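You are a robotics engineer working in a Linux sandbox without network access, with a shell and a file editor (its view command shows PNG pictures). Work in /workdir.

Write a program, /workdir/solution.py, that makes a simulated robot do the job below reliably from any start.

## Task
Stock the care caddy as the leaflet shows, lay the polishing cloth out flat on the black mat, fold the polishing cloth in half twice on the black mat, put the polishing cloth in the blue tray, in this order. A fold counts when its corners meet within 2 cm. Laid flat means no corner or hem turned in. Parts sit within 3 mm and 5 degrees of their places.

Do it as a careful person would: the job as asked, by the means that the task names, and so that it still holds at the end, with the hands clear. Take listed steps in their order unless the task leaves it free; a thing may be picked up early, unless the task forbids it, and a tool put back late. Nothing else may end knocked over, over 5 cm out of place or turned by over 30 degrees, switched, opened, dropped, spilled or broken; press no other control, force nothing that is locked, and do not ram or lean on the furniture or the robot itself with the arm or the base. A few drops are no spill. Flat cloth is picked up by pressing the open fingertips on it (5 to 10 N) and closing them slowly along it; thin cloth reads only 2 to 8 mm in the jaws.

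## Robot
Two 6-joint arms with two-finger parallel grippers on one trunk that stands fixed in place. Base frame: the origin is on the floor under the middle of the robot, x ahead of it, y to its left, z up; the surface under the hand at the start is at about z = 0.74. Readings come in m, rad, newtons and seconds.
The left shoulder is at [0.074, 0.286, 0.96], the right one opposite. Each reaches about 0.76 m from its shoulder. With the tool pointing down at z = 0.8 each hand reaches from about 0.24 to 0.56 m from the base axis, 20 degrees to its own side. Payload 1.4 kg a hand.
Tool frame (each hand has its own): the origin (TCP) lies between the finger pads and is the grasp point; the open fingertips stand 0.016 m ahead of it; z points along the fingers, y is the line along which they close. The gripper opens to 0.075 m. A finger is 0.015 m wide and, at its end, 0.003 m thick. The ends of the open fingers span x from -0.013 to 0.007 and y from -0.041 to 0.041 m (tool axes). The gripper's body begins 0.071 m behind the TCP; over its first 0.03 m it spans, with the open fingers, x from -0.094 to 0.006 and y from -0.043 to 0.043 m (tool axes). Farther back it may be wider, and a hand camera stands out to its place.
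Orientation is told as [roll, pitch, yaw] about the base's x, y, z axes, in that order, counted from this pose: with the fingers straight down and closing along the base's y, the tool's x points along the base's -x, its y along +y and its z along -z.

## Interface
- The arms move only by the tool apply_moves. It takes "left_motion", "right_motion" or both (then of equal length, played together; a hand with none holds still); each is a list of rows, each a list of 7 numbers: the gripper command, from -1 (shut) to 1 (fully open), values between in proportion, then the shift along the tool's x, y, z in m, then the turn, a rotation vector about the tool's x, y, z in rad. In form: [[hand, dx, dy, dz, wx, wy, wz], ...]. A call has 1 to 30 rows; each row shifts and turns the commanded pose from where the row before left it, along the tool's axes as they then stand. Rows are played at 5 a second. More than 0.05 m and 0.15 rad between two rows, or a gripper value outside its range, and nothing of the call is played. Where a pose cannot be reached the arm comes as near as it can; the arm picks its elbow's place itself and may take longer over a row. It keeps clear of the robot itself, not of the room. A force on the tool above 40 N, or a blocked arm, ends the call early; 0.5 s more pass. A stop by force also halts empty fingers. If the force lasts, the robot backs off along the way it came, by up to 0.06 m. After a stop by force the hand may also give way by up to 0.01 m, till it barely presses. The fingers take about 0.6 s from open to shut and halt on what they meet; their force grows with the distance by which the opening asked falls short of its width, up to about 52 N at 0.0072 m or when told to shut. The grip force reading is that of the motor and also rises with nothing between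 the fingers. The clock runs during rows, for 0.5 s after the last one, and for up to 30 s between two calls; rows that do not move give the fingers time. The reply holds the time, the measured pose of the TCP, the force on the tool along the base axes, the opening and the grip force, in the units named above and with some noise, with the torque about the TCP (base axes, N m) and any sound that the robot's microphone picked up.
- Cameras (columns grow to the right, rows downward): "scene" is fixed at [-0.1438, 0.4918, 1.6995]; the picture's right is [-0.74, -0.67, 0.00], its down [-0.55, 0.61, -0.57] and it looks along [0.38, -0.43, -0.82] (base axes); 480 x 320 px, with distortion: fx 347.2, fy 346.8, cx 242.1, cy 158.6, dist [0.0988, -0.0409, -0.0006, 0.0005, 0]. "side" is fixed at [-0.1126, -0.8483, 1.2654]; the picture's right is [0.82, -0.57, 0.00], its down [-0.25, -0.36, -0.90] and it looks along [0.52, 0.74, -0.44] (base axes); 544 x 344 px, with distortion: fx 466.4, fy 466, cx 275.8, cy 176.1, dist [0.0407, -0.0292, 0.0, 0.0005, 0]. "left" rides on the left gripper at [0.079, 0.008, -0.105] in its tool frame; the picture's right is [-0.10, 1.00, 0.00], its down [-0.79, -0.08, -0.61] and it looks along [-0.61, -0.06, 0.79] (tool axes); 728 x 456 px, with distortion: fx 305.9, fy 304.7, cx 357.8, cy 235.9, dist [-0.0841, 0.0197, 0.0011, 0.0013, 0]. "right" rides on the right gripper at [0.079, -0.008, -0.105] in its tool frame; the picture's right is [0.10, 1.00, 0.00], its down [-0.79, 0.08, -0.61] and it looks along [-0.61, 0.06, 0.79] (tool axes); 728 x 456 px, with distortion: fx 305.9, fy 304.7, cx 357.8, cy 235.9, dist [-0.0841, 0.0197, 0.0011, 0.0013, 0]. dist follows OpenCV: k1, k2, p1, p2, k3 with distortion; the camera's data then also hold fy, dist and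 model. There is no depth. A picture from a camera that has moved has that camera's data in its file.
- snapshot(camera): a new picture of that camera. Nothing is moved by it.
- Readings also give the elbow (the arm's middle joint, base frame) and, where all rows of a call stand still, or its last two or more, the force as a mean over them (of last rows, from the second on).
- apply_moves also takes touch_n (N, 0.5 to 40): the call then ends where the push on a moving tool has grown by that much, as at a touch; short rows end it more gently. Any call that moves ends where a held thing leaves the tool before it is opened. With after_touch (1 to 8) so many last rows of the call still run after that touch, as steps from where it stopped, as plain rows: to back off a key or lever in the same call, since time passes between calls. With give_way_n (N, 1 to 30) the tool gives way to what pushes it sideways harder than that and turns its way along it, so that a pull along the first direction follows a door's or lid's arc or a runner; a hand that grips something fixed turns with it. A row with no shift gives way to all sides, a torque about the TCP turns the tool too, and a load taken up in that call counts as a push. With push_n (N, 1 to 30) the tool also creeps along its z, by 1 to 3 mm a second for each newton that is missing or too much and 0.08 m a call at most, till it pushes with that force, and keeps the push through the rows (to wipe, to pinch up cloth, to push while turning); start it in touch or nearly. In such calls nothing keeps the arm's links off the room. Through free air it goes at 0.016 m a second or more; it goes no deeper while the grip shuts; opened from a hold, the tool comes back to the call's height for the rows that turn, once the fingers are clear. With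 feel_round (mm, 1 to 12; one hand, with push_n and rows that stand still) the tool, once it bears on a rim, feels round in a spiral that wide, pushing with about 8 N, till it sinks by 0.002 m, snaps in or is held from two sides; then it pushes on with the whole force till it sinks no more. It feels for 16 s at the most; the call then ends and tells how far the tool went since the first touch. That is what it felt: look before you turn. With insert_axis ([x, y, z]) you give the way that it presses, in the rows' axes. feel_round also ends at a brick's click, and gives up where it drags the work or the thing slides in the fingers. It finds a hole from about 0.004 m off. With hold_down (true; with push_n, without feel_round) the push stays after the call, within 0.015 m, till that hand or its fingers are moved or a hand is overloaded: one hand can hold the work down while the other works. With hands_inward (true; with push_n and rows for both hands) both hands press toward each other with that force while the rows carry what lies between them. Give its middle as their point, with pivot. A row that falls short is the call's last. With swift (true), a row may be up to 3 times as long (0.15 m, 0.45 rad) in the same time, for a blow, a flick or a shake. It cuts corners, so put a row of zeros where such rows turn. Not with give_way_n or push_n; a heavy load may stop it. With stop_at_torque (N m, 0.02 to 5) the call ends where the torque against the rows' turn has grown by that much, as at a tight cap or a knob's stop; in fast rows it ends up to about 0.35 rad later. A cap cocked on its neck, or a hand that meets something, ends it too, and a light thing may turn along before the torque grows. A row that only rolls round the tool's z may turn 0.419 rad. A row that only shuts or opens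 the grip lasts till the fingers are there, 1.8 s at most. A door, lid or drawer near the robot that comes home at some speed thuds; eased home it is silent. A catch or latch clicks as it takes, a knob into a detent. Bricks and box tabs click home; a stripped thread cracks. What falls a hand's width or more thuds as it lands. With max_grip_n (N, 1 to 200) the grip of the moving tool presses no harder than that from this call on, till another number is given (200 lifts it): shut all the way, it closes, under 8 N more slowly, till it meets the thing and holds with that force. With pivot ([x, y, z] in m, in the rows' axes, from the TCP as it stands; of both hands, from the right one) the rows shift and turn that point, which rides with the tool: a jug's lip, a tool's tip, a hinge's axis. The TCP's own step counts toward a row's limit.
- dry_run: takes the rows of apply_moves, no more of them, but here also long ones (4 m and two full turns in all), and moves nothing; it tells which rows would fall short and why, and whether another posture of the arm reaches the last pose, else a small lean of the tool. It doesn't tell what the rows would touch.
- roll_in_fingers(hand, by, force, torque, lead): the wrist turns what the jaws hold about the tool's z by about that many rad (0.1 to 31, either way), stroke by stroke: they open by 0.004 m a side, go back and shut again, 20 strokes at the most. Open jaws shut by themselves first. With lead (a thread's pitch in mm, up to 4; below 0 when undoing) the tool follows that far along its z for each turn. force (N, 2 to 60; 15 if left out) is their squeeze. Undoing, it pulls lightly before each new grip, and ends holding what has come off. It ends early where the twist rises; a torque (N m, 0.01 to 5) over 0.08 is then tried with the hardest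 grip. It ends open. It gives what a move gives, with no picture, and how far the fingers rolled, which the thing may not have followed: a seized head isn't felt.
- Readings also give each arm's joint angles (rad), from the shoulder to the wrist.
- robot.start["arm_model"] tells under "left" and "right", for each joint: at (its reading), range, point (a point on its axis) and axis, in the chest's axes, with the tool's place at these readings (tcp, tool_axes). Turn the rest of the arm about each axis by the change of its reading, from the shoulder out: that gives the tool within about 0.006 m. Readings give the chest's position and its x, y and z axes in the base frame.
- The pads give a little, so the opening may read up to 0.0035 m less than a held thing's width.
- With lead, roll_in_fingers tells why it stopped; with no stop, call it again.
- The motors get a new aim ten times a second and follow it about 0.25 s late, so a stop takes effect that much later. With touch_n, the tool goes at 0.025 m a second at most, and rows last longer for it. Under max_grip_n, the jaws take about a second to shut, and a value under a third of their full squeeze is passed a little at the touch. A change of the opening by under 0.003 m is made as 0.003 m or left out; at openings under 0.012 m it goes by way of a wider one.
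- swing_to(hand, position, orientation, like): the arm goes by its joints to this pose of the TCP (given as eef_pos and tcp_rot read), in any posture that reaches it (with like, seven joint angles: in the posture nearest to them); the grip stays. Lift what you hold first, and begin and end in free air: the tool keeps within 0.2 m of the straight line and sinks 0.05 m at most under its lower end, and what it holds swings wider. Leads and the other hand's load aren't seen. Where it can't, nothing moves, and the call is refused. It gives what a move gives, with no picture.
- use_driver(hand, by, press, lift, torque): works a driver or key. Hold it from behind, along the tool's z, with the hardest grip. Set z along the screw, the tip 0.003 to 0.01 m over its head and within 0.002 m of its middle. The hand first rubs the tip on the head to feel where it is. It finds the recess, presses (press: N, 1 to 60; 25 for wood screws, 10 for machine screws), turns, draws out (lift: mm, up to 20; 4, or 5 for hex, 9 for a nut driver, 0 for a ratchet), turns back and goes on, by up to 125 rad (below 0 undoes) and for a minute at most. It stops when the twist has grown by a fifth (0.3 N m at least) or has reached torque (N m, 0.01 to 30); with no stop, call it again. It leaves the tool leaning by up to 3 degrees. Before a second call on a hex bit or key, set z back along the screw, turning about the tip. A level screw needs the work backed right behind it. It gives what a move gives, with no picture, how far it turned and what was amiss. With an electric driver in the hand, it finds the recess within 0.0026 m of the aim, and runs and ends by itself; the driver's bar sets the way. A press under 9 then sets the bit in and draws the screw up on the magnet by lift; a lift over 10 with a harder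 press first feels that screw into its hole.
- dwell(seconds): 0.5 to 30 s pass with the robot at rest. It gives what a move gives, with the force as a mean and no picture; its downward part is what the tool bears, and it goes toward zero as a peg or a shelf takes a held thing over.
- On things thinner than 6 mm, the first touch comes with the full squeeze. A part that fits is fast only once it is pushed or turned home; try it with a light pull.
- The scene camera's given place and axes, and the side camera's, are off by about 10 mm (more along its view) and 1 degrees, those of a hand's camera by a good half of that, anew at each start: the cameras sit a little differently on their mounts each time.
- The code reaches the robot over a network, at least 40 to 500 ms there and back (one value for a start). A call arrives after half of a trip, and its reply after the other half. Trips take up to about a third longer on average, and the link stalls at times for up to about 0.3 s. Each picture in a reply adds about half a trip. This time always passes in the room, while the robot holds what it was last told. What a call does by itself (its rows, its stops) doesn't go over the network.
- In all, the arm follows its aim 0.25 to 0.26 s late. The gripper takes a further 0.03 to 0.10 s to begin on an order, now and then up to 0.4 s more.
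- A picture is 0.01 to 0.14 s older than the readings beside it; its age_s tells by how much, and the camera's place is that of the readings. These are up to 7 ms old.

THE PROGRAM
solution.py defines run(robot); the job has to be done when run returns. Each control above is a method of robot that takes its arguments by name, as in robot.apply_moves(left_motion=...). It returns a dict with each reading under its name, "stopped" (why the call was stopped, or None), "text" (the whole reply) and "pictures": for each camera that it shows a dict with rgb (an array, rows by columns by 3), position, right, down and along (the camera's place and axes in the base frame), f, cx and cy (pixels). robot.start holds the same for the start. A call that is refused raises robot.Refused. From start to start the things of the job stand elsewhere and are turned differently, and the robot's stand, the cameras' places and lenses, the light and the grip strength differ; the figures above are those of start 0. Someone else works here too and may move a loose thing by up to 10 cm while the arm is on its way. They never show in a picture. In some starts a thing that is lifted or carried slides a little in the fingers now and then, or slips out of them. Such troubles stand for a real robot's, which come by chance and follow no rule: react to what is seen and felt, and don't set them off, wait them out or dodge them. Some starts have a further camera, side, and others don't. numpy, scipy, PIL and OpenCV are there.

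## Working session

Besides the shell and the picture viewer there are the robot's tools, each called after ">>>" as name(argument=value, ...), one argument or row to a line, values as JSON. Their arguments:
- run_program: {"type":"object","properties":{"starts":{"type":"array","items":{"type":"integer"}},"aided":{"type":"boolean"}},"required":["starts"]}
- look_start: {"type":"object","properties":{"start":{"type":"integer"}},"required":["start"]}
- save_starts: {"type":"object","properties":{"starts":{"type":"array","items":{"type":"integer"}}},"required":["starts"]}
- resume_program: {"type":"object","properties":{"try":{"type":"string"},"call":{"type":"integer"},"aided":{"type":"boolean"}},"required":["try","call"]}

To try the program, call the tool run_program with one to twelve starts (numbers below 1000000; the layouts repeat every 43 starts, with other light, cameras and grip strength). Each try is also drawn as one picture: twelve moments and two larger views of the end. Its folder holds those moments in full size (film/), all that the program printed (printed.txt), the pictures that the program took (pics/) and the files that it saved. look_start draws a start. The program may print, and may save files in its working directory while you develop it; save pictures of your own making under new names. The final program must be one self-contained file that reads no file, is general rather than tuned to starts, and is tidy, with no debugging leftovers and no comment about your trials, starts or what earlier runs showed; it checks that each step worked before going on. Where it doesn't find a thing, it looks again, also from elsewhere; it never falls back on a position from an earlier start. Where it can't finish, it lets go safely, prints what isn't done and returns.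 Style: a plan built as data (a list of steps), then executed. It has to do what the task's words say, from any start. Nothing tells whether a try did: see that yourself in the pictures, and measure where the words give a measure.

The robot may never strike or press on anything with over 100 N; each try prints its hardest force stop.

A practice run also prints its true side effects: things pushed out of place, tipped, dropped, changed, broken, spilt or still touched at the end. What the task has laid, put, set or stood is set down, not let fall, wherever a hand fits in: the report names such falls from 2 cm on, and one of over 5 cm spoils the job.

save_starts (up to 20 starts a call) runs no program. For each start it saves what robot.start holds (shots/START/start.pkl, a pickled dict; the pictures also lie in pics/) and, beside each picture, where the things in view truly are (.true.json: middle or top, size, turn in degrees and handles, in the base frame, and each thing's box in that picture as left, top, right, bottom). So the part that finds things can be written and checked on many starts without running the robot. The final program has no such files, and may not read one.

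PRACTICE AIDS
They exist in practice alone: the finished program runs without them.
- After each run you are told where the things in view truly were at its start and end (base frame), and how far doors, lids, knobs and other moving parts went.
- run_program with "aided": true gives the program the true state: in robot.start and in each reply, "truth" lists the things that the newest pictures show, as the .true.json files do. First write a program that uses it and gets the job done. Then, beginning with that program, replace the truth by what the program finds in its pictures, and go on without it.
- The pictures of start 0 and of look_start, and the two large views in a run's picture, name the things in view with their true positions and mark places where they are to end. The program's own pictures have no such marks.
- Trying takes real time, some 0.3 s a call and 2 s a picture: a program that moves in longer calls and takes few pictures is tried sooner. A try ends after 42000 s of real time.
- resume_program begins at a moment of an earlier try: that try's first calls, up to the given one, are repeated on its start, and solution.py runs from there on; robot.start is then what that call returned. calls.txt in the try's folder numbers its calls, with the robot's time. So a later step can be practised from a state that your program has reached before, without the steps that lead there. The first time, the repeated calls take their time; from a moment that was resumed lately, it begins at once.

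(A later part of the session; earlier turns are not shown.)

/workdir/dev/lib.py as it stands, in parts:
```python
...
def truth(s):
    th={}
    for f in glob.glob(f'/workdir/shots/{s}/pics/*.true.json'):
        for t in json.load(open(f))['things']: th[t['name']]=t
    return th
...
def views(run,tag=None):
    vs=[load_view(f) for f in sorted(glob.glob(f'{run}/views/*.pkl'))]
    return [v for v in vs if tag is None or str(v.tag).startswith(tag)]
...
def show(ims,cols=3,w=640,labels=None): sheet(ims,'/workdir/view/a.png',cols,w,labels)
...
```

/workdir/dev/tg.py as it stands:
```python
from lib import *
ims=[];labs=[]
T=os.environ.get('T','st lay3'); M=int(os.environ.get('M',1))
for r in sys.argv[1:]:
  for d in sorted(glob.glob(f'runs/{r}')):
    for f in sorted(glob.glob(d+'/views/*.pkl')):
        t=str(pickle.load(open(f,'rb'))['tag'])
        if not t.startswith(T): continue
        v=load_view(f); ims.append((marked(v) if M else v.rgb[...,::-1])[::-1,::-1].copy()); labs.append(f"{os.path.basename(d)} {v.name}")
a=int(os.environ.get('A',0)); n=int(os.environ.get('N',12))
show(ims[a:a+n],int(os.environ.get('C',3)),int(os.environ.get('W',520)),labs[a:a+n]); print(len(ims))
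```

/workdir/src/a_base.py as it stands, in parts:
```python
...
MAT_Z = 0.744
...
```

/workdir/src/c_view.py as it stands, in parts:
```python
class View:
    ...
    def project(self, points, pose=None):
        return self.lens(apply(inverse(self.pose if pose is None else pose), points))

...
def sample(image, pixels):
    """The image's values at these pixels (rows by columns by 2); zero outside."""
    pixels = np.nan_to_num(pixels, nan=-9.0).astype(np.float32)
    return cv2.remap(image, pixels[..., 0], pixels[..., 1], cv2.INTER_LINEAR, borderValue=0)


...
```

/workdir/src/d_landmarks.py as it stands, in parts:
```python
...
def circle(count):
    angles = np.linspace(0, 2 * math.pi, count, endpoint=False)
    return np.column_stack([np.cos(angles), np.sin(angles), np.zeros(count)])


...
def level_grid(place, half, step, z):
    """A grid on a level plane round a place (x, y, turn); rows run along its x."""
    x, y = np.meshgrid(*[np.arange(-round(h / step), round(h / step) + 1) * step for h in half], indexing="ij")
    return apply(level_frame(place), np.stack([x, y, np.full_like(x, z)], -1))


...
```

```bash
cd /workdir; for d in runs/178_*; do echo "== $d"; grep -E "scoop|lean|  before|   in |  shut|wiped|PAGE (placed|done)" $d/log.txt | grep -v "STATE" | sed -E 's/^\[([0-9]+) t[0-9.]+ r[0-9]+\] */[\1] /' | cut -c1-140 | grep -v "PAGE shut"; done
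```

```text
== runs/178_start10
[163] lean 25
[163] scoop 84 56
[166] before [3,0,1] [-0.5  1.2  0.3]
[167] in [-9,0,3] [-3.1  2.2  4.8]
[169] shut [1,0,6] [-2.6  2.5  3.7] w 79
[174] PAGE placed top [[65,54,16],[59,37,0]] bottom [[-16,-20,-1],[-16,-19,2]] tips [87,26,20] F [ 0.1 -2.   0.4]
[176] wiped [87,-12,18] [-0.9  1.   0.9]
[180] PAGE done top [[65,38,16],[60,21,0]] bottom [[-10,-45,0],[-10,-45,0]]
[306] lean 25
[306] scoop 84 56
[309] before [1,-2,1] [-0.3  0.5 -0.1]
[310] in [-8,-1,3] [-1.1  2.3  2.1]
[312] shut [3,-3,7] [-0.7  0.1  2. ] w 24
[317] PAGE placed top [[-9,-18,25],[0,25,45]] bottom [[-2,-2,0],[-4,-2,-1]] tips [87,16,26] F [ 0.1 -0.7  1.4]
[319] wiped [84,-19,20] [ 0.7 -0.7  0.2]
[323] PAGE done top [[-1,-25,13],[2,-27,3]] bottom [[-4,-5,0],[-6,-5,-6]]
== runs/178_start11
[286] lean -17
[286] scoop 76 56
[289] before [4,1,1] [-0.4  0.5  0.5]
[290] in [-9,0,2] [-3.4  1.9  3.9]
[292] shut [4,1,6] [-0.7 -0.   2.4] w 24
[297] PAGE placed top [[19,5,25],[18,4,22]] bottom [[1,-1,0],[3,-3,-4]] tips [86,23,23] F [-0.4 -0.7  1.4]
[299] wiped [88,-10,17] [-0.9  2.5  0.2]
[303] PAGE done top [[25,0,2],[25,-4,-4]] bottom [[1,-2,0],[10,-10,-21]]
[312] shut [3,2,6] [-1.2  1.8  2.5] w 50
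== runs/178_start13
[154] lean -3
[154] scoop 68 50
[157] before [1,-1,1] [-1.   0.   1.8]
[158] in [-41,-3,6] [0.9 0.4 0.6]
[160] shut [6,0,7] [-1.2  0.4  2.6] w 15
[165] PAGE placed top [[34,144,-5],[14,15,-1]] bottom [[-5,-5,-1],[-4,-4,0]] tips [85,28,15] F [ 0.4 -0.1 -0.1]
[167] wiped [87,-8,15] [-1.9  3.   1. ]
[171] PAGE done top [[33,139,-5],[16,2,1]] bottom [[-6,-20,-1],[-5,-19,0]]
== runs/178_start15
[158] lean -3
[158] scoop 76 56
[163] PAGE done top [[0,282,0],[0,274,0]] bottom [[0,0,0],[0,0,0]]
[163] lean -3
[163] scoop 76 56
[166] before [-2,0,3] [-1.6  2.5  3.8]
[167] in [-21,-1,5] [-6.9  6.3  7.7]
[169] shut [1,0,7] [-1.   0.   1.9] w 19
[174] PAGE placed top [[16,64,2],[15,86,-6]] bottom [[-21,-15,-1],[-21,-16,0]] tips [83,40,21] F [-0.3  0.3  1.4]
[176] wiped [84,4,17] [-1.7  3.   0.3]
[180] PAGE done top [[16,64,2],[14,87,-6]] bottom [[-20,-15,-1],[-21,-17,-1]]
== runs/178_start17
[155] lean 11
[155] scoop 76 56
[158] before [1,0,2] [-1.1 -0.5  0.3]
[159] in [3,0,4] [-0.7  1.1  0.2]
[161] shut [2,0,7] [-0.7  0.4  1.8] w 26
[166] PAGE placed top [[-17,11,3],[-34,11,-1]] bottom [[1,1,0],[1,1,-1]] tips [86,23,26] F [0.4 0.7 0.9]
[168] wiped [84,-10,18] [-1.4  2.4 -0.1]
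[172] PAGE done top [[0,-17,-1],[-29,4,-1]] bottom [[1,1,-1],[1,1,-3]]
[181] shut [5,1,9] [-0.9  2.5  2.3] w 109
== runs/178_start18
[266] lean -3
[266] scoop 84 56
[269] before [-1,-2,1] [-1.5  0.5  2.7]
[270] in [-8,0,3] [-2.7  3.7  5.3]
[272] shut [4,-1,6] [-0.8  0.3  2.3] w 25
[277] PAGE placed top [[12,14,24],[12,4,23]] bottom [[-1,0,4],[1,-1,-3]] tips [89,15,23] F [ 0.3 -0.2  3.2]
[279] wiped [86,-19,17] [-2.3  2.4 -0.2]
[283] PAGE done top [[18,-20,13],[17,-27,-3]] bottom [[1,-22,0],[7,-27,-16]]
== runs/178_start2
[216] lean -26
[216] scoop 68 56
[219] before [0,-2,0] [-1.5  0.5  1.7]
[220] in [-3,-1,4] [-2.2  0.6  3.5]
[222] shut [7,0,7] [-0.4 -0.2  2.6] w 24
[227] PAGE placed top [[-3,29,34],[-1,0,17]] bottom [[0,0,-1],[-1,-1,0]] tips [88,18,23] F [ 0.5  0.7 -0.4]
[229] wiped [87,-13,16] [-1.5  4.1  1.1]
[233] PAGE done top [[5,4,6],[1,-2,3]] bottom [[0,0,-1],[0,-1,-1]]
== runs/178_start22
[205] lean -14
[205] scoop 76 56
[208] before [-1,1,1] [-2.2  0.3  2.3]
[209] in [-16,-2,4] [-4.7  1.1  4.5]
[211] shut [4,1,7] [-0.8  0.   2.2] w 25
[216] PAGE placed top [[15,13,18],[14,10,21]] bottom [[0,0,0],[0,-1,0]] tips [84,32,22] F [-0.2  0.4  0.7]
[218] wiped [84,-3,14] [-1.9  2.9  0.8]
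[222] PAGE done top [[20,13,-1],[17,6,-5]] bottom [[0,0,0],[3,-10,-21]]
== runs/178_start23
[142] lean 25
[142] scoop 84 56
[145] before [3,-2,0] [-1.   0.5  1.1]
[146] in [-11,-2,2] [-2.1  2.   3.4]
[148] shut [5,-3,8] [-0.7  0.2  2. ] w 24
[153] PAGE placed top [[7,24,34],[-3,-6,14]] bottom [[-1,1,-3],[-2,0,-3]] tips [88,22,28] F [ 0.9 -1.4 -0.1]
[155] wiped [87,-12,19] [-1.4  2.3  0.2]
[159] PAGE done top [[9,-16,13],[9,-26,3]] bottom [[0,-16,-3],[-1,-16,-3]]
[168] shut [4,0,7] [-0.6  1.3  1. ] w 48
== runs/178_start31
== runs/178_start44
[192] lean -1
[192] scoop 68 56
[195] before [2,-2,2] [0.1 0.  0.3]
[196] in [-5,-1,3] [-2.6  1.4  2.9]
[198] shut [5,-2,8] [-1.   0.2  2.5] w 29
[203] PAGE placed top [[0,36,32],[-2,1,29]] bottom [[0,3,0],[2,4,0]] tips [88,24,27] F [0.6 0.2 1. ]
[205] wiped [84,-8,16] [-0.7  3.3  0. ]
[209] PAGE done top [[0,-31,12],[-2,-37,0]] bottom [[-2,-13,0],[4,-18,-10]]
== runs/178_start52
[335] lean 22
[335] scoop 68 50
[340] PAGE done top [[0,285,0],[0,277,0]] bottom [[0,0,0],[0,0,0]]
[340] lean 22
[340] scoop 68 50
[343] before [0,-2,1] [-0.8  1.5  2.7]
[344] in [-23,-1,4] [-6.6  6.   9.1]
[346] shut [1,-3,14] [ 0.7 -0.3  0. ] w 25
[351] PAGE placed top [[-3,48,28],[-4,7,28]] bottom [[1,4,0],[3,4,0]] tips [84,27,24] F [0.  0.7 1.2]
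[353] wiped [84,-6,18] [-0.7  1.9  1.3]
[357] PAGE done top [[-6,-34,11],[4,-38,-12]] bottom [[1,-22,0],[6,-23,-6]]
```

```bash
cd /workdir; T='st over' N=16 C=4 W=470 ./py dev/tg.py '178_*'
```

```text
14
```

View /workdir/view/a.png

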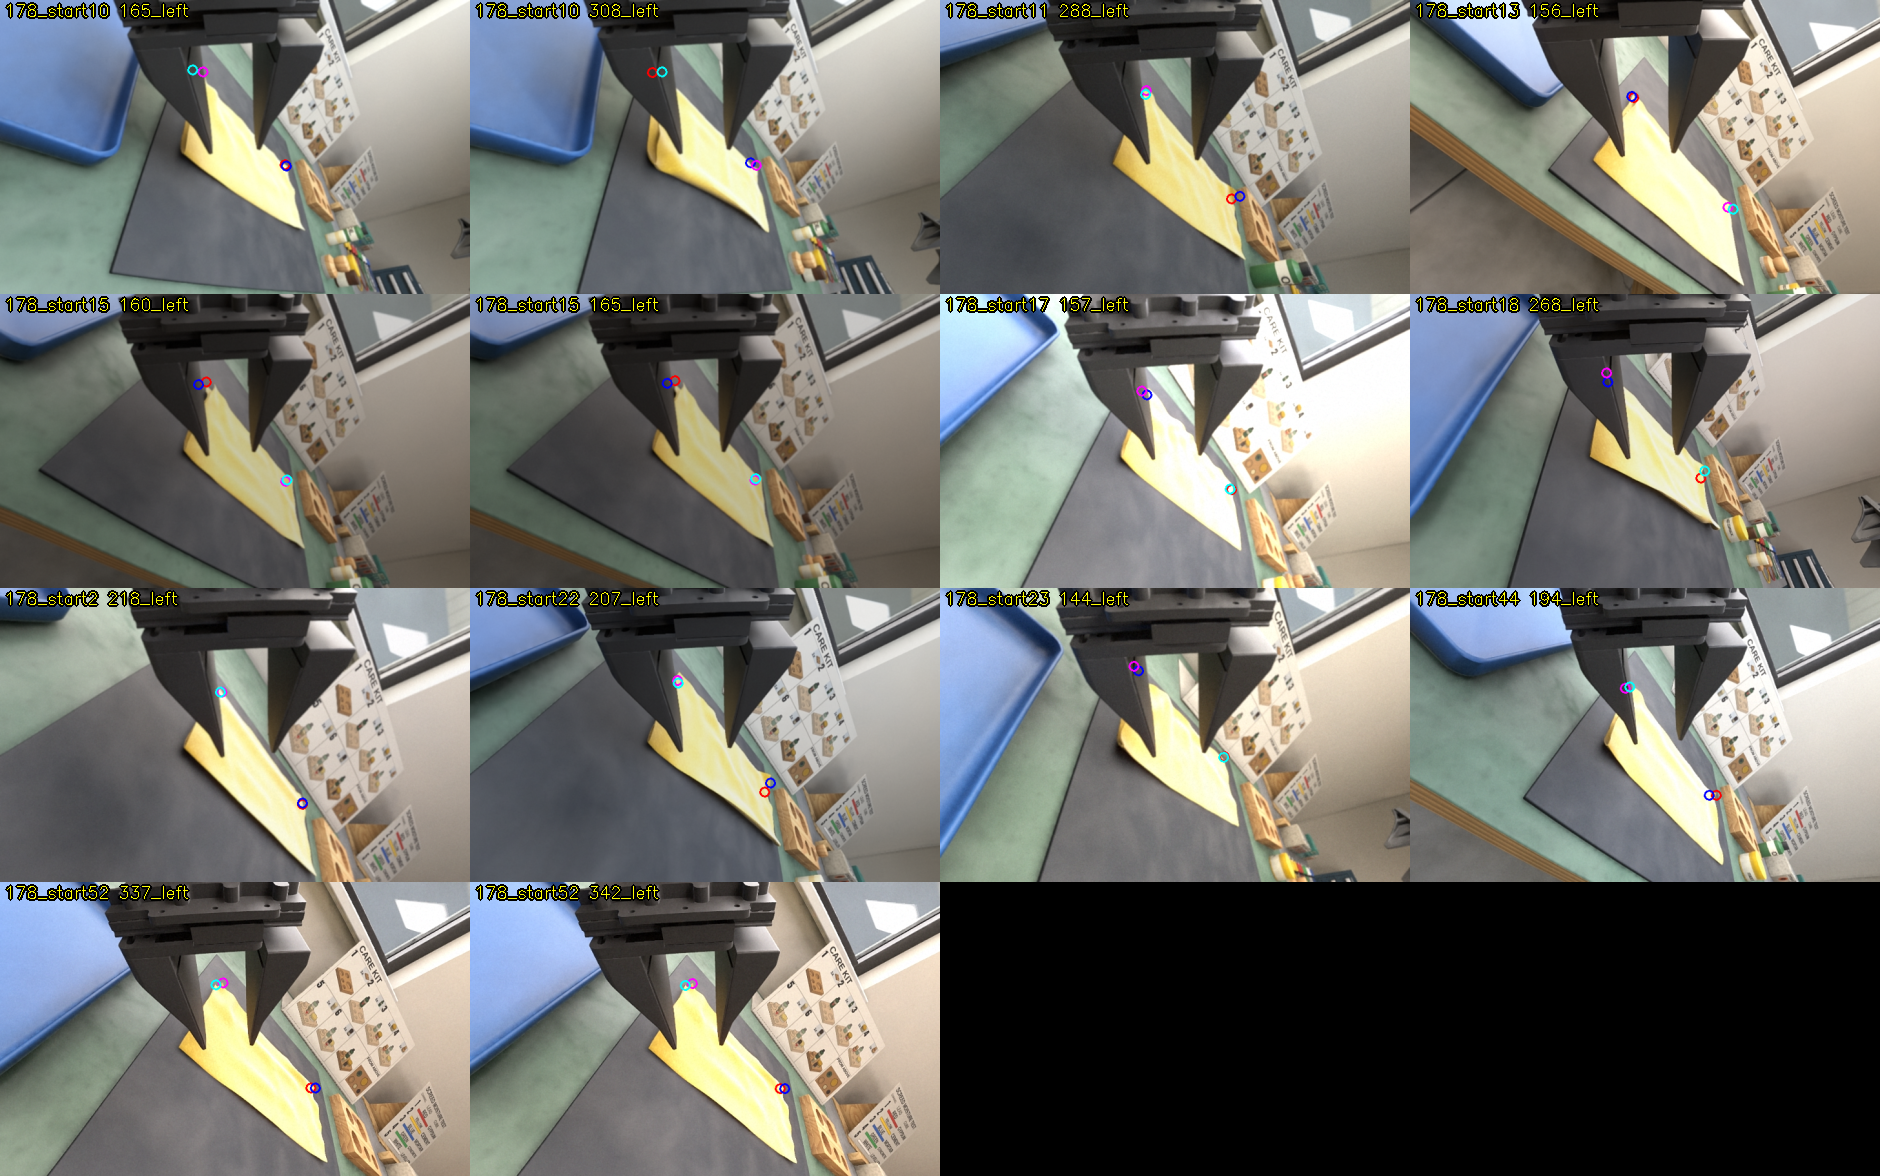

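```bash
cd /workdir; cat dev/tg.py; T='st shut' N=16 C=4 W=470 ./py dev/tg.py '178_*'; cp view/a.png view/b.png; T='st placed' N=16 C=4 W=470 ./py dev/tg.py '178_*'; grep -h -E "STATE F" runs/178_*/log.txt | sed -E 's/.*sides/sides/' | cut -c1-170
```

```text
from lib import *
ims=[];labs=[]
T=os.environ.get('T','st lay3'); M=int(os.environ.get('M',1))
for r in sys.argv[1:]:
  for d in sorted(glob.glob(f'runs/{r}')):
    for f in sorted(glob.glob(d+'/views/*.pkl')):
        t=str(pickle.load(open(f,'rb'))['tag'])
        if not t.startswith(T): continue
        v=load_view(f); ims.append((marked(v) if M else v.rgb[...,::-1])[::-1,::-1].copy()); labs.append(f"{os.path.basename(d)} {v.name}")
a=int(os.environ.get('A',0)); n=int(os.environ.get('N',12))
show(ims[a:a+n],int(os.environ.get('C',3)),int(os.environ.get('W',520)),labs[a:a+n]); print(len(ims))
12
12
sides [145,288,144,293] fill 0.989 dent 1 yaw -0 box [146,292] mat 1 MEET {10:3,32:14} z [2,4,9,1] xy [[76,-137],[73,-138],[77,136],[75,148]]
sides [144,304,142,288] fill 0.936 dent 7 yaw -1 box [149,305] mat 1 MEET {21:16,30:25} z [1,1,8,1] xy [[57,154],[72,-133],[69,-148],[78,140]]
sides [141,289,148,292] fill 0.974 dent 1 yaw 0 box [148,292] mat 1 MEET {10:26,32:6} z [1,23,7,2] xy [[58,-143],[51,-131],[65,143],[66,139]]
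sides [145,289,142,289] fill 0.981 dent 2 yaw 0 box [147,291] mat 1 MEET {10:3,32:16} z [7,6,4,15] xy [[69,140],[69,143],[72,-142],[60,-138]]
sides [145,281,146,297] fill 0.970 dent 2 yaw 1 box [149,293] mat 1 MEET {10:11,32:4} z [11,1,3,5] xy [[66,148],[61,152],[74,-127],[77,-129]]
sides [148,290,144,293] fill 0.979 dent 2 yaw -0 box [149,294] mat 1 MEET {21:8,30:3} z [5,6,4,2] xy [[56,-143],[54,136],[56,144],[57,-142]]
sides [138,297,143,288] fill 0.957 dent 1 yaw -5 box [145,298] mat 1 MEET {21:12,30:22} z [1,1,8,18] xy [[33,-150],[63,134],[65,144],[38,-136]]
sides [143,289,142,292] fill 0.978 dent 1 yaw 0 box [146,292] mat 1 MEET {10:2,32:3} z [2,3,4,3] xy [[71,-146],[72,-144],[74,138],[71,139]]
sides [131,294,147,288] fill 0.937 dent 2 yaw -1 box [148,295] mat 1 MEET {10:26,32:4} z [1,22,6,4] xy [[45,-146],[51,-131],[58,144],[58,140]]
sides [145,284,150,296] fill 0.957 dent 4 yaw -1 box [152,294] mat 1 MEET {21:9,30:2} z [6,4,1,4] xy [[78,-139],[69,135],[75,142],[78,-140]]
sides [144,285,144,292] fill 0.982 dent 2 yaw -0 box [146,292] mat 1 MEET {10:18,32:7} z [17,1,2,7] xy [[56,-133],[65,-136],[58,146],[63,143]]
sides [144,287,146,292] fill 0.972 dent 3 yaw -0 box [150,292] mat 1 MEET {10:13,32:13} z [1,12,13,1] xy [[72,-142],[65,-138],[70,139],[73,143]]
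```

View /workdir/view/b.png

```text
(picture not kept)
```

View /workdir/view/a.png

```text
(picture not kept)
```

```bash
cd /workdir; cat src/h_cloth_hands.py
```

```text
class Grasp:
    """A place to pinch the cloth, the way into the cloth from there, and the tip that it was measured from."""

    def __init__(self, point, inward, tip=None):
        self.point, self.inward, self.tip = np.array(point, float), inward, tip


class Track:
    """One hand's way with the cloth: its poses from the pinch on, and how far it turns on the way."""

    def __init__(self, side, grasp, cost, poses, turn=0.0):
        self.side, self.grasp, self.cost, self.poses, self.turn = side, grasp, cost, poses, turn
        self.bulk = None

    def inward(self):
        return rot(self.turn * UP) @ self.grasp.inward


class ClothHands:
    """Finding the cloth, and pinching, sliding and releasing it."""

    WIDTH, FORCE, DEPTH = 0.045, 7.0, 0.026

    def __init__(self, cell):
        self.cell, self.hands = cell, cell.hands
        self.seen = self.quad = None

    @property
    def middle(self):
        return at_height(self.cell.mat.place, MAT_Z)

    def on_ground(self, point):
        return at_height(point, self.cell.ground(point))

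    def footprint(self, views, centre, half, step=0.001):
        things, walls = [[thing for name, thing in self.cell.room.things.items() if name in names] for names in ([*HOLES, "caddy"], ["leaflet"])]
        return Footprint(views, centre, half, self.cell.ground(centre) + 0.003, things, step, walls)

    def close_up(self, side, centre, half=0.1):
        return self.footprint([self.cell.look(side)], centre, half)

    @staticmethod
    def tip_in(cloth, near, outward, within=0.045):
        tip = cloth.outermost(near, outward, within)
        if tip is None:
            raise Hindered("the cloth is not where it was seen")
        return tip

    def view_of_mat(self, side):
        """A picture, set right by the mat's edges where it shows them."""
        view, mat = self.cell.look(side), self.cell.mat
        cloth = ndimage.binary_dilation(view.cached(clothiness) > 0.7, iterations=6)
        seen = sight(view, mat, mat.place, (10, 5, 3), [0.008] * 3 + [0.015] * 3, cloth)
        if seen and seen[2] > 0.6:
            view.pose = view.tool @ nudge(seen[0]) @ view.mount
        return view

    def look_round(self, centre, views):
        """The cloth near this point, from as many more pictures as it takes to see all its edge."""
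        side = "left" if centre[1] > self.middle[1] else "right"
        for back, yaw in [(0.16, -0.35), (0.13, 0.45), (0.05, -1.1), (0.05, 1.1)]:
            views = views + [self.cell.look_at(side, centre, back, 0.22, yaw)]
            cloth = self.footprint(views, centre, 0.26)
            if len(views) > 1 and cloth.free.all():
                break
        return cloth

    def find(self):
        """Looks for the cloth on the mat, and round the mat if it is not there."""
        cell, (x, y, _) = self.cell, self.middle
        with contextlib.suppress(Hindered):
            cell.travel({side: cell.stance(side, [max(x - 0.06, 0.27), y + hand.sign * 0.21, 1.06], -hand.sign * 0.9)
                         for side, hand in self.hands.items()}, dict.fromkeys(SIDES, OPEN_WIDTH), rest=1)
        views = [self.view_of_mat(side) for side in SIDES]
        rough = self.footprint(views, self.middle, 0.56, 0.004)
        places = [rough.middle] * bool(rough.area > 0.006) + list(self.middle + [[0.12, 0.36, 0], [-0.1, 0.36, 0], [0, -0.3, 0], [-0.15, 0, 0]])
        for place in places:
            on_mat = cell.ground(place) == MAT_Z
            self.seen = self.footprint(views, place, 0.28)
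            if not (on_mat and self.seen.area > 0.006 and self.seen.free.all()):
                self.seen = self.look_round(place, views * on_mat)
            if self.seen.area > 0.006:
                self.quad = Quad(self.seen)
                return
        raise Trouble("the polishing cloth was not found")

    def on_mat(self):
        return bool(np.all(np.abs(apply(inverse(level_frame(self.cell.mat.place)), self.seen.outline)[:, :2]) < MAT_HALF))

    def holds(self, side):
        return self.hands[side].grip < -0.9 and 0.0005 < self.hands[side].width < 0.03

    def on_table(self, side, points, yaws, width):
        """For each yaw, the least lean (nan if there is none) at which both fingertips can stand on this point, or on each of several."""
        leans, fitting = np.radians([0, 8, 16, -8, 24, 32, -16, 40]), True
        for point in np.atleast_2d(points):
            poses = with_tips_at(point, tool_axes(np.asarray(yaws, float)[:, None], leans))
            beyond = shifted(poses, 0.025 * UP + 0.012 * level(self.cell.radial(side, point)))
            fitting &= (self.cell.room_at(side, poses, width + 0.005) > 0.002) & (self.cell.room_at(side, beyond, width) > 0.002)
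        return np.where(fitting.any(axis=1), leans[fitting.argmax(axis=1)], np.nan)

    def options(self, side, points, ridge, width=WIDTH):
        """Ways to set the fingers on these points, as (cost, yaw, lean); best with the ridge between them along that heading."""
        radial = self.cell.radial(side, np.atleast_2d(points)[0])
        yaws = radial + wrap(ridge - radial + np.radians(np.arange(0, 360, 15)))
        return sorted((0.5 * abs(wrap(yaw - ridge, math.pi)) + 0.8 * abs(lean) + 0.1 * abs(yaw - radial), yaw, lean)
                      for yaw, lean in zip(yaws, self.on_table(side, points, yaws, width)) if np.isfinite(lean))

    def along(self, side, stations, yaw, lean, turn):
        """Poses through stations (point, share of the turn done); the last stands on the table. None if out of reach."""
        poses = []
        for point, share in stations[:-1]:
            poses.append(self.cell.leaning(side, point, tool_axes(yaw + share * turn, lean * max(0.0, 1 - 2 * share))))
            if poses[-1] is None:
                return None
        end = stations[-1][0]
        last = self.on_table(side, end, [yaw + turn], 0.03)[0]
        if np.isfinite(last):
            return poses + [with_tips_at(end, tool_axes(yaw + turn, last))]
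        last = self.cell.leaning(side, end + 0.008 * UP, tool_axes(yaw + turn), width=0.03)
        return None if last is None else poses + [last]

    def track(self, side, grasp, option, stations, turn=0.0):
        cost, yaw, lean = option
        poses = self.along(side, stations, yaw, lean, turn) if stations else []
        if poses is None:
            return None
        poses = [with_tips_at(grasp.point, tool_axes(yaw, lean))] + poses
        return Track(side, grasp, cost + 0.8 * math.acos(min(1.0, -poses[-1][2, 2])) + 3 * abs(poses[-1][2, 1]), poses, turn)

    def teams(self, tracks, count=3):
        """The cheapest few choices (cost, a track for each hand that has any) in which the arms keep clear of each other."""
        waiting = {side: [Track(side, None, 0.0, [self.cell.home(side)])] for side in SIDES if side not in tracks}
        pairs = itertools.product(*[filter(None, {**tracks, **waiting}[side]) for side in SIDES])
        found = []
        for pair in sorted(pairs, key=lambda pair: pair[0].cost + pair[1].cost):
            for track in pair:
                track.bulk = track.bulk or self.cell.bulk_at(track.side, track.poses, self.WIDTH)
            if between(pair[0].bulk, pair[1].bulk).min() > 0.012:
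                found.append((pair[0].cost + pair[1].cost, [track for track in pair if track.grasp]))
                if len(found) == count:
                    break
        return found

    def pick(self, teams, width=WIDTH):
        """The cheapest of these teams that the robot itself lets through."""
        for _, team in sorted(teams, key=lambda team: team[0])[:8]:
            closer = {track.side: [0, -0.015 * self.hands[track.side].sign * (len(team) - 1), 0] for track in team}
            if self.cell.can({track.side: [shifted(track.poses[0], closer[track.side])] + track.poses for track in team}, width):
                return team
        raise Hindered("the hands cannot get at the cloth there")

    def hover(self, poses, width, height=0.065):
        """Brings the fingers over these poses at that width; a hand with none goes home."""
        cell = self.cell
        goals = {side: cell.above(side, poses[side], height) if side in poses else cell.home(side) for side in SIDES}
        cell.travel(goals, dict.fromkeys(poses, width), rest=1)

    def approach(self, poses):
        """Brings the fingertips exactly over these poses, close above the cloth."""
        self.cell.move({side: [raised(pose, 0.018), raised(pose, 0.009)] for side, pose in poses.items()}, speed=0.12, rest=1)
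        self.cell.rig.trim(list(poses))

    def bear(self, poses, force):
        """Leans on both fingertips alike with about this force, and holds back as much as the loaded arm would slide outward."""
        for last in (False, True):
            goals = {}
            for side, pose in poses.items():
                hand, now = self.hands[side], self.cell.pose(side)
                over, outward = hand.force[2] - force, level(self.cell.radial(side, now[:3, 3]))
                slide = last * np.clip(0.026 * now[:3, 2] @ outward, 0.002, 0.007) * outward
                turn = rot((rotvec(pose[:3, :3] @ now[:3, :3].T) @ now[:3, 0]) * now[:3, 0])
                rise = np.clip(over / (1200 if over > 0 else 450), -0.012, 0.012)
                goals[side] = with_tips_at(tips_of(hand.goal) + rise * UP - slide, turn @ hand.goal[:3, :3])
            self.cell.rig.go(goals, rest=1)

    def touch(self, poses, force):
        """Lets the shut fingertips creep down at these poses till they bear on the cloth."""
        self.approach(poses)
        self.cell.move({side: raised(pose, 0.002) for side, pose in poses.items()}, speed=0.12)
        self.cell.rig.play({side: [(self.hands[side].goal, -1.0)] * 4 for side in poses}, push_n=force)

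    def gather(self, sides, width):
        """Closes the pressed fingers slowly along the cloth."""
        hands = {side: self.hands[side] for side in sides}
        grips = [grip_for(w) for w in np.linspace(width, 0.006, round(width / 0.009))] + [-1.0]
        for _ in range(2):
            if not self.cell.rig.play({side: [(hand.goal, grip) for grip in grips if grip <= max(hand.grip, -1.0)] for side, hand in hands.items()}):
                break

    def take_up(self, poses, lift):
        """Lifts the shut fingers from these poses. Returns the hands that hold the cloth."""
        goals = {side: raised(pose, lift) if lift < 0.02 else self.cell.above(side, pose, lift) for side, pose in poses.items()}
        self.cell.move(goals, dict.fromkeys(poses, -1.0), speed=0.12, persist=True)
        return [side for side in poses if self.holds(side)]

    def press(self, poses, force):
        self.approach(poses)
        self.cell.move(poses, speed=0.12, rest=2)
        self.bear(poses, force)

    def pinch(self, poses, width=WIDTH, force=FORCE, lift=0.04):
        """Presses the open fingertips on the cloth, closes them and lifts a little. Returns the hands that hold it."""
        self.press(poses, force)
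        self.gather(poses, width)
        say('   pinch', {side: round(self.hands[side].width * 1000, 1) for side in poses}, 'W', width)
        return self.take_up(poses, lift)

    def carry(self, ways, speed=0.13):
        """Takes the hands through these poses, and on past any that they cannot quite reach."""
        while self.cell.move(ways, speed=speed, persist=True) and self.cell.rig.legs_left:
            ways = {side: way[-self.cell.rig.legs_left:] for side, way in ways.items()}

    def lower(self, sides):
        """Brings those of these hands that hold the cloth in the air over the mat, and down."""
        cell, ways = self.cell, {}
        for side in sides:
            point = cell.tips(side)
            if self.holds(side) and point[2] > MAT_Z + 0.03:
                spot = np.clip(point, np.maximum(self.middle - 0.16, [0.3, -1, 0]), self.middle + 0.16)
                ways[side] = [cell.stance(side, at_height(spot, z), heading(cell.pose(side)[:3, 1]) - math.pi / 2) for z in (point[2], MAT_Z + 0.008)]
        if ways:
            self.carry(ways)

    def lift_off(self, sides):
        self.cell.move({side: self.cell.above(side, self.cell.pose(side), 0.06) for side in sides}, persist=True)

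    def let_go(self, inwards, width=WIDTH, wipe=0.0):
        """Opens the fingers on the table, the inner one staying where it is; wipes outward by so much, and lifts them."""
        cell, paths = self.cell, {}
        self.lower(inwards)
        for side, inward in inwards.items():
            closing = cell.pose(side)[:3, 1] * [1, 1, 0]
            away = -width / 2 * (closing @ inward) * closing
            paths[side] = [(shifted(self.hands[side].goal, share * away), grip_for(share * width)) for share in (0.25, 0.5, 0.75, 1, 1)]
        if cell.rig.play(paths):
            cell.set_grips(dict.fromkeys(inwards, grip_for(width)), 3)
        if wipe:
            cell.shift({side: 0.006 * UP - wipe * inward for side, inward in inwards.items()}, speed=0.06)
        self.lift_off(inwards)

    def put_down(self):
        """Lowers whatever the hands hold to the mat, and opens them."""
        holding = [side for side in SIDES if self.holds(side)]
        if holding:
            self.let_go(dict.fromkeys(holding, np.zeros(3)))

    def strokes(self, side, start, end, yaw=None):
        """Tracks on which the shut fingertips slide along the table from start to end, best at this yaw."""
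        return [Track(side, Grasp(start, unit(start - end)), cost, [with_tips_at(point, tool_axes(yaw, lean)) for point in (start, end)])
                for cost, yaw, lean in self.options(side, [start, end], self.cell.radial(side, start) if yaw is None else yaw, 0.01)[:9]]

    def slide(self, team, force=4.0):
        """Presses the shut fingertips on the cloth and draws it along their tracks."""
        self.hover({track.side: track.poses[0] for track in team}, 0.0, 0.035)
        self.touch({track.side: track.poses[0] for track in team}, force)
        self.cell.shift({track.side: (track.poses[1] - track.poses[0])[:3, 3] for track in team}, speed=0.06, push_n=force)
        self.lift_off([track.side for track in team])

    def drag(self, sides, start, by):
        """One of these hands draws the cloth along from a point."""
        start = at_height(start, MAT_Z)
        self.slide(self.pick([team for side in sides for team in self.teams({side: self.strokes(side, start, start + by)})], 0.0))
```

```bash
cd /workdir; cat dev/gw.py; cat > dev/t_g.py <<'E'
from lib import *
ims=[];labs=[]
T=sys.argv[1]
for d in sorted(glob.glob(f'runs/{sys.argv[2]}')):
    vs=[v for v in views(d,'over '+T)]
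    for t in sorted({v.tag for v in vs}):
        pair=[v for v in vs if v.tag==t]; k=np.array(pair[-1].truth['polishing cloth']['own_corners'])
        D=np.linalg.norm(k[:,None]-k[None],axis=2).max()
        if T!='F' and D>0.06: continue
        for v in pair[-2:]:
            c=k.mean(0)+([-0.06,0.06,0] if T!='F' else [-0.06,0,0]); c[2]=MAT_Z
            h=0.11 if T!='F' else 0.17
            g=level_grid(c,(h,h),h/200,MAT_Z+0.003); im=sample(v.rgb,v.project(g)).astype(np.uint8)[...,::-1].copy()
            for i,p in enumerate(v.project(k)):
                e=np.linalg.norm(v.project(g)-p,axis=2); y,x=np.unravel_index(np.nanargmin(e),e.shape); cv2.circle(im,(int(x),int(y)),4,[(0,0,255),(255,0,0),(255,0,255),(255,255,0)][i],1)
            ims.append(im); labs.append(f"{d[-7:]} {v.name} {D*1000:.0f}")
show(ims,6,320,labs)
E
./py dev/t_g.py G '178_*'; sed -n 1,200p src/g_cloth_sight.py
```

```text
from lib import *
import re
rows=[]
for f in sorted(glob.glob('runs/*/log.txt')):
    for l in open(f):
        m=re.search(r'^\[(\d+).*STATE ([GT])\S* open (\S+) area (\S+) sides (\S+) fill (\S+) dent (\d+) yaw (\S+) box (\S+) mat \d at (\S+) MAX (\d+)',l)
        if m and m[2]==sys.argv[1] and float(m[4])>0.02 and float(m[6])>0.91 and max(json.loads(m[9]))<164: rows.append((int(m[11]),f[5:-8],int(m[1]),m[4],m[6],m[5]))
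rows.sort(); ims=[];labs=[]
def shade(rgb): return log_colours(rgb,0.7)[...,:2].mean(axis=2)
for mx,r,n,a,fl,sd in rows:
    fs=[f for f in sorted(glob.glob(f'runs/{r}/views/*.pkl')) if int(os.path.basename(f).split('_')[0])<=n][-2:]
    vs=[load_view(f) for f in fs]
    c=np.array(vs[-1].truth['polishing cloth']['centre'])
    F=Footprint(vs,c,0.115,MAT_Z+0.003); q=Quad(F)
    depth=ndimage.distance_transform_edt(F.mask)*0.001
    far=np.linalg.norm((F.grid-q.corners[1])[...,:2],axis=2)<0.08
    out=[];row=[]
    for v in vs:
        px=v.project(F.grid); s=sample(v.cached(shade),px)
        ok=ndimage.binary_erosion((sample((~v.hidden).astype(np.float32),px)>0.99)&(sample(v.cached(clothiness),px)>0.7),iterations=6)
        g=ndimage.gaussian_gradient_magnitude(s,1.0)
        base=np.median(g[ok&F.mask])
        e=(g>0.016)&ok&F.mask
        d=np.sort(depth[e&far])[::-1]; d2=np.sort(depth[e])[::-1]
        out.append((round(base,4),int(d[20]*1000) if len(d)>20 else 0,int(d2[40]*1000) if len(d2)>40 else 0))
        im=sample(v.rgb,px)[...,::-1].copy(); im[e]=(0,0,255); im[e&far]=(255,0,0); row.append(im[::-1,::-1])
    print(mx,r,a,fl,sd,out)
    ims.append(np.hstack(row)); labs.append(f'{mx} {r}')
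show(ims,4,462,labs); print(len(ims))


class Tip:
    """A pointed place on the cloth's outline, the way into the cloth from it, and the chance that it is a corner."""

    def __init__(self, point, inward, index, chance=1.0):
        self.point, self.inward, self.index, self.chance = point, inward, index, chance


class Footprint:
    """The cloth as seen from above, put together from pictures."""

    def __init__(self, views, centre, half, z, things=(), step=0.001, walls=()):
        self.views, self.grid, self.step = views, level_grid([*centre[:2], 0], (half, half), step, z), step
        lowest = np.full(self.grid.shape[:2], np.inf, np.float32)
        for view in views:
            pixels = view.project(self.grid)
            hidden = np.any([view.hidden] + [view.covered_by(thing.corners(), 4) for thing in things], axis=0)
            seen = sample((~hidden).astype(np.float32), pixels) > 0.99
            lowest = np.where(seen, np.minimum(lowest, sample(view.cached(clothiness), pixels)), lowest)
        for wall in walls:
            lowest[wall.distance(self.grid) < 0] = 0
        self.known = np.isfinite(lowest)
        mask = cv2.morphologyEx((self.known & (lowest > 1)).astype(np.uint8), cv2.MORPH_OPEN, None)
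        count, labels, stats, _ = cv2.connectedComponentsWithStats(mask)
        self.area, self.middle, self.outline, self.free = 0.0, np.array(centre), np.zeros((0, 3)), np.zeros(0, bool)
        if count > 1:
            self.mask = ndimage.binary_fill_holes(labels == 1 + np.argmax(stats[1:, cv2.CC_STAT_AREA]))
            self.area = self.mask.sum() * step ** 2
            self.middle = self.grid[self.mask].mean(axis=0)
            self.trace()

    def trace(self):
        """The outline, anticlockwise at even steps, and which of its points are truly the cloth's edge."""
        contour = max(cv2.findContours(self.mask.astype(np.uint8), cv2.RETR_EXTERNAL, cv2.CHAIN_APPROX_NONE)[0], key=len)[:, 0]
        free = ndimage.binary_erosion(self.known, iterations=3)[contour[:, 1], contour[:, 0]]
        points = ndimage.gaussian_filter1d(self.grid[contour[:, 1], contour[:, 0]], 1.0, axis=0, mode="wrap")
        if np.cross(points - self.middle, np.roll(points, -1, axis=0) - self.middle)[:, 2].sum() < 0:
            points, free = points[::-1], free[::-1]
        run = np.r_[0, np.cumsum(np.linalg.norm(np.diff(points, axis=0, append=points[:1]), axis=1))]
        at = np.arange(0, run[-1], self.step)
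        self.outline = np.column_stack([np.interp(at, run, np.r_[column, column[0]]) for column in points.T])
        self.free = np.interp(at, run, np.r_[free, free[0]]) > 0.99

    def at(self, index):
        return self.outline[index % len(self.outline)]

    def straight_run(self, index, way, tolerance=0.004):
        """For how many steps the outline runs straight on from a point."""
        best = 0
        for length in range(20, min(320, len(self.outline) // 2), 5):
            piece = self.at(index + way * np.arange(3, length))
            if np.ptp(piece @ np.cross(UP, unit(piece[-1] - piece[0]))) > tolerance + 0.02 * length * self.step:
                break
            best = length
        return best

    def tips(self, span=22, widest=2.3):
        if len(self.outline) < 6 * span:
            return []
        back, ahead = (np.roll(self.outline, k, axis=0) - self.outline for k in (span, -span))
        angles = np.arctan2(np.cross(ahead, back)[:, 2], np.sum(ahead * back, axis=1)) % (2 * math.pi)
        sharpest = angles == ndimage.minimum_filter1d(angles, 2 * span + 1, mode="wrap")
        clear = ndimage.minimum_filter1d(self.free, span + 1, mode="wrap")
        found = []
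        for i in np.flatnonzero(sharpest & clear & (angles < widest)):
            inward = unit(unit(back[i]) + unit(ahead[i]))
            index = i - 8 + np.argmin(self.at(i + np.arange(-8, 9)) @ inward)
            around = self.mask[np.linalg.norm(self.grid - self.at(index), axis=2) < 0.05].mean()
            odds = math.exp(3.8 - 15.5 * around - 2.6 * max(angles[i] - 1.7, 0) + 34 * self.area)
            found.append(Tip(self.at(index), inward, index, odds / (1 + odds)))
        return found

    def hem_chance(self, first, second):
        """The chance that two tips are the ends of one hem."""
        length, count = apart(first.point, second.point), len(self.outline)
        run = abs(wrap(first.index - second.index, count)) * self.step
        beside = (self.outline - first.point) @ np.cross(UP, unit(second.point - first.point))
        odds = 4 * first.chance * second.chance * math.exp(
            -18 * min(beside.max(), -beside.min()) - 40 * max(run - 0.3, 0) - 10 * max(0.26 - length, 0) - 89 * max(length - 0.285, 0))
        return odds / (1 + odds)

    @cached_property
    def ruffle(self):
        """How far in from the outline the pictures show hems or pleats on the cloth."""
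        depth, found = ndimage.distance_transform_edt(self.mask) * self.step, [0.0]
        for view in self.views:
            pixels = view.project(self.grid)
            cloth = (sample((~view.hidden).astype(np.float32), pixels) > 0.99) & (sample(view.cached(clothiness), pixels) > 0.7)
            edges = ndimage.gaussian_gradient_magnitude(sample(view.cached(shading), pixels), 1.0) > 0.016
            found += list(np.sort(depth[edges & ndimage.binary_erosion(cloth, iterations=6) & self.mask])[-41:-40])
        return max(found)

    def bluntness(self, near, inward, depth=0.01):
        """How much seems cut off the square corner near a place."""
        offsets = self.grid[self.mask] - near
        within = offsets[np.linalg.norm(offsets, axis=1) < 0.06] @ inward
        return np.sum(within < within.min() + depth) * self.step ** 2 / (2 * depth) - depth / 2 if len(within) else 0.06

    def outermost(self, near, outward, within=0.045):
        """The point of the cloth's edge near a place that lies farthest in a direction, or None if it is not in view."""
        close = np.flatnonzero(np.linalg.norm((self.outline - near)[:, :2], axis=1) < within)
        index = close[np.argmax(self.outline[close] @ outward)] if len(close) else None
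        return self.outline[index] if index is not None and self.free[index] and apart(self.outline[index], near) < within - 0.003 else None


class Quad:
    """The four straight sides that best fit a footprint; its corners go anticlockwise from the near right one."""

    def __init__(self, footprint):
        outline = footprint.outline
        box = cv2.boxPoints(cv2.minAreaRect((outline[:, :2] * 1000).astype(np.float32))) / 1000
        box = np.column_stack([box, outline[:4, 2]])
        box = box[np.argsort(heading(box - box.mean(axis=0)))]
        lines, self.dent = [], 0.0
        for start, end, last in zip(box, np.roll(box, -1, axis=0), np.roll(box, 1, axis=0)):
            along, across = [(outline - start) @ way / (way @ way) for way in (end - start, last - start)]
            on_side = (np.abs(along - 0.5) < 0.36) & (across < 0.5)
            slope, offset = np.polyfit(along[on_side], across[on_side], 1) if on_side.sum() > 10 else (0, 0)
            lines.append(np.cross(*[at_height(start + s * (end - start) + (offset + slope * s) * (last - start), 1) for s in (0, 1)]))
            self.dent = max(self.dent, np.max((across - offset - slope * along)[on_side], initial=0) * apart(start, last))
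        meetings = np.cross(lines, np.roll(lines, 1, axis=0))
        self.corners = np.array([at_height(point / point[2], box[0, 2]) for point in meetings])
        self.middle = self.corners.mean(axis=0)
        edges = np.roll(self.corners, -1, axis=0) - self.corners
        self.sides = np.linalg.norm(edges, axis=1)
        self.inwards = np.array([unit(unit(after) - unit(before)) for after, before in zip(edges, np.roll(edges, 1, axis=0))])
        self.missing = np.array([np.min((outline - corner) @ inward) for corner, inward in zip(self.corners, self.inwards)])
        self.blunt = np.array([footprint.bluntness(corner, inward) for corner, inward in zip(self.corners, self.inwards)])
        self.yaw = heading(edges[0] - edges[2] + np.cross(edges[1] - edges[3], UP))
        self.size = np.array([self.sides[::2].mean(), self.sides[1::2].mean()])
        self.box = np.array([apart(*box[:2]), apart(*box[1:3])])
        self.fill = footprint.area / self.box.prod()


def shading(rgb):
    return log_colours(rgb, 0.7)[..., :2].mean(axis=2)


def clothiness(rgb):
    """Over 1 where the picture shows the yellow cloth."""
    yellow = yellowness(rgb)
    logs = log_colours(rgb)
    tint = np.median(np.append(yellow[(np.abs(yellow) < 0.25) & (np.abs(greenness(rgb)) < 0.1)], 0.0))
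    glare = np.clip((np.exp(logs[..., :2].min(axis=2)) - 215) / 30, 0, 1)
    needed = 0.30 - 0.24 * glare
    return (np.minimum((yellow - tint) / needed, 3) * (logs[..., 0] > logs[..., 1] - 0.1)).astype(np.float32)
```

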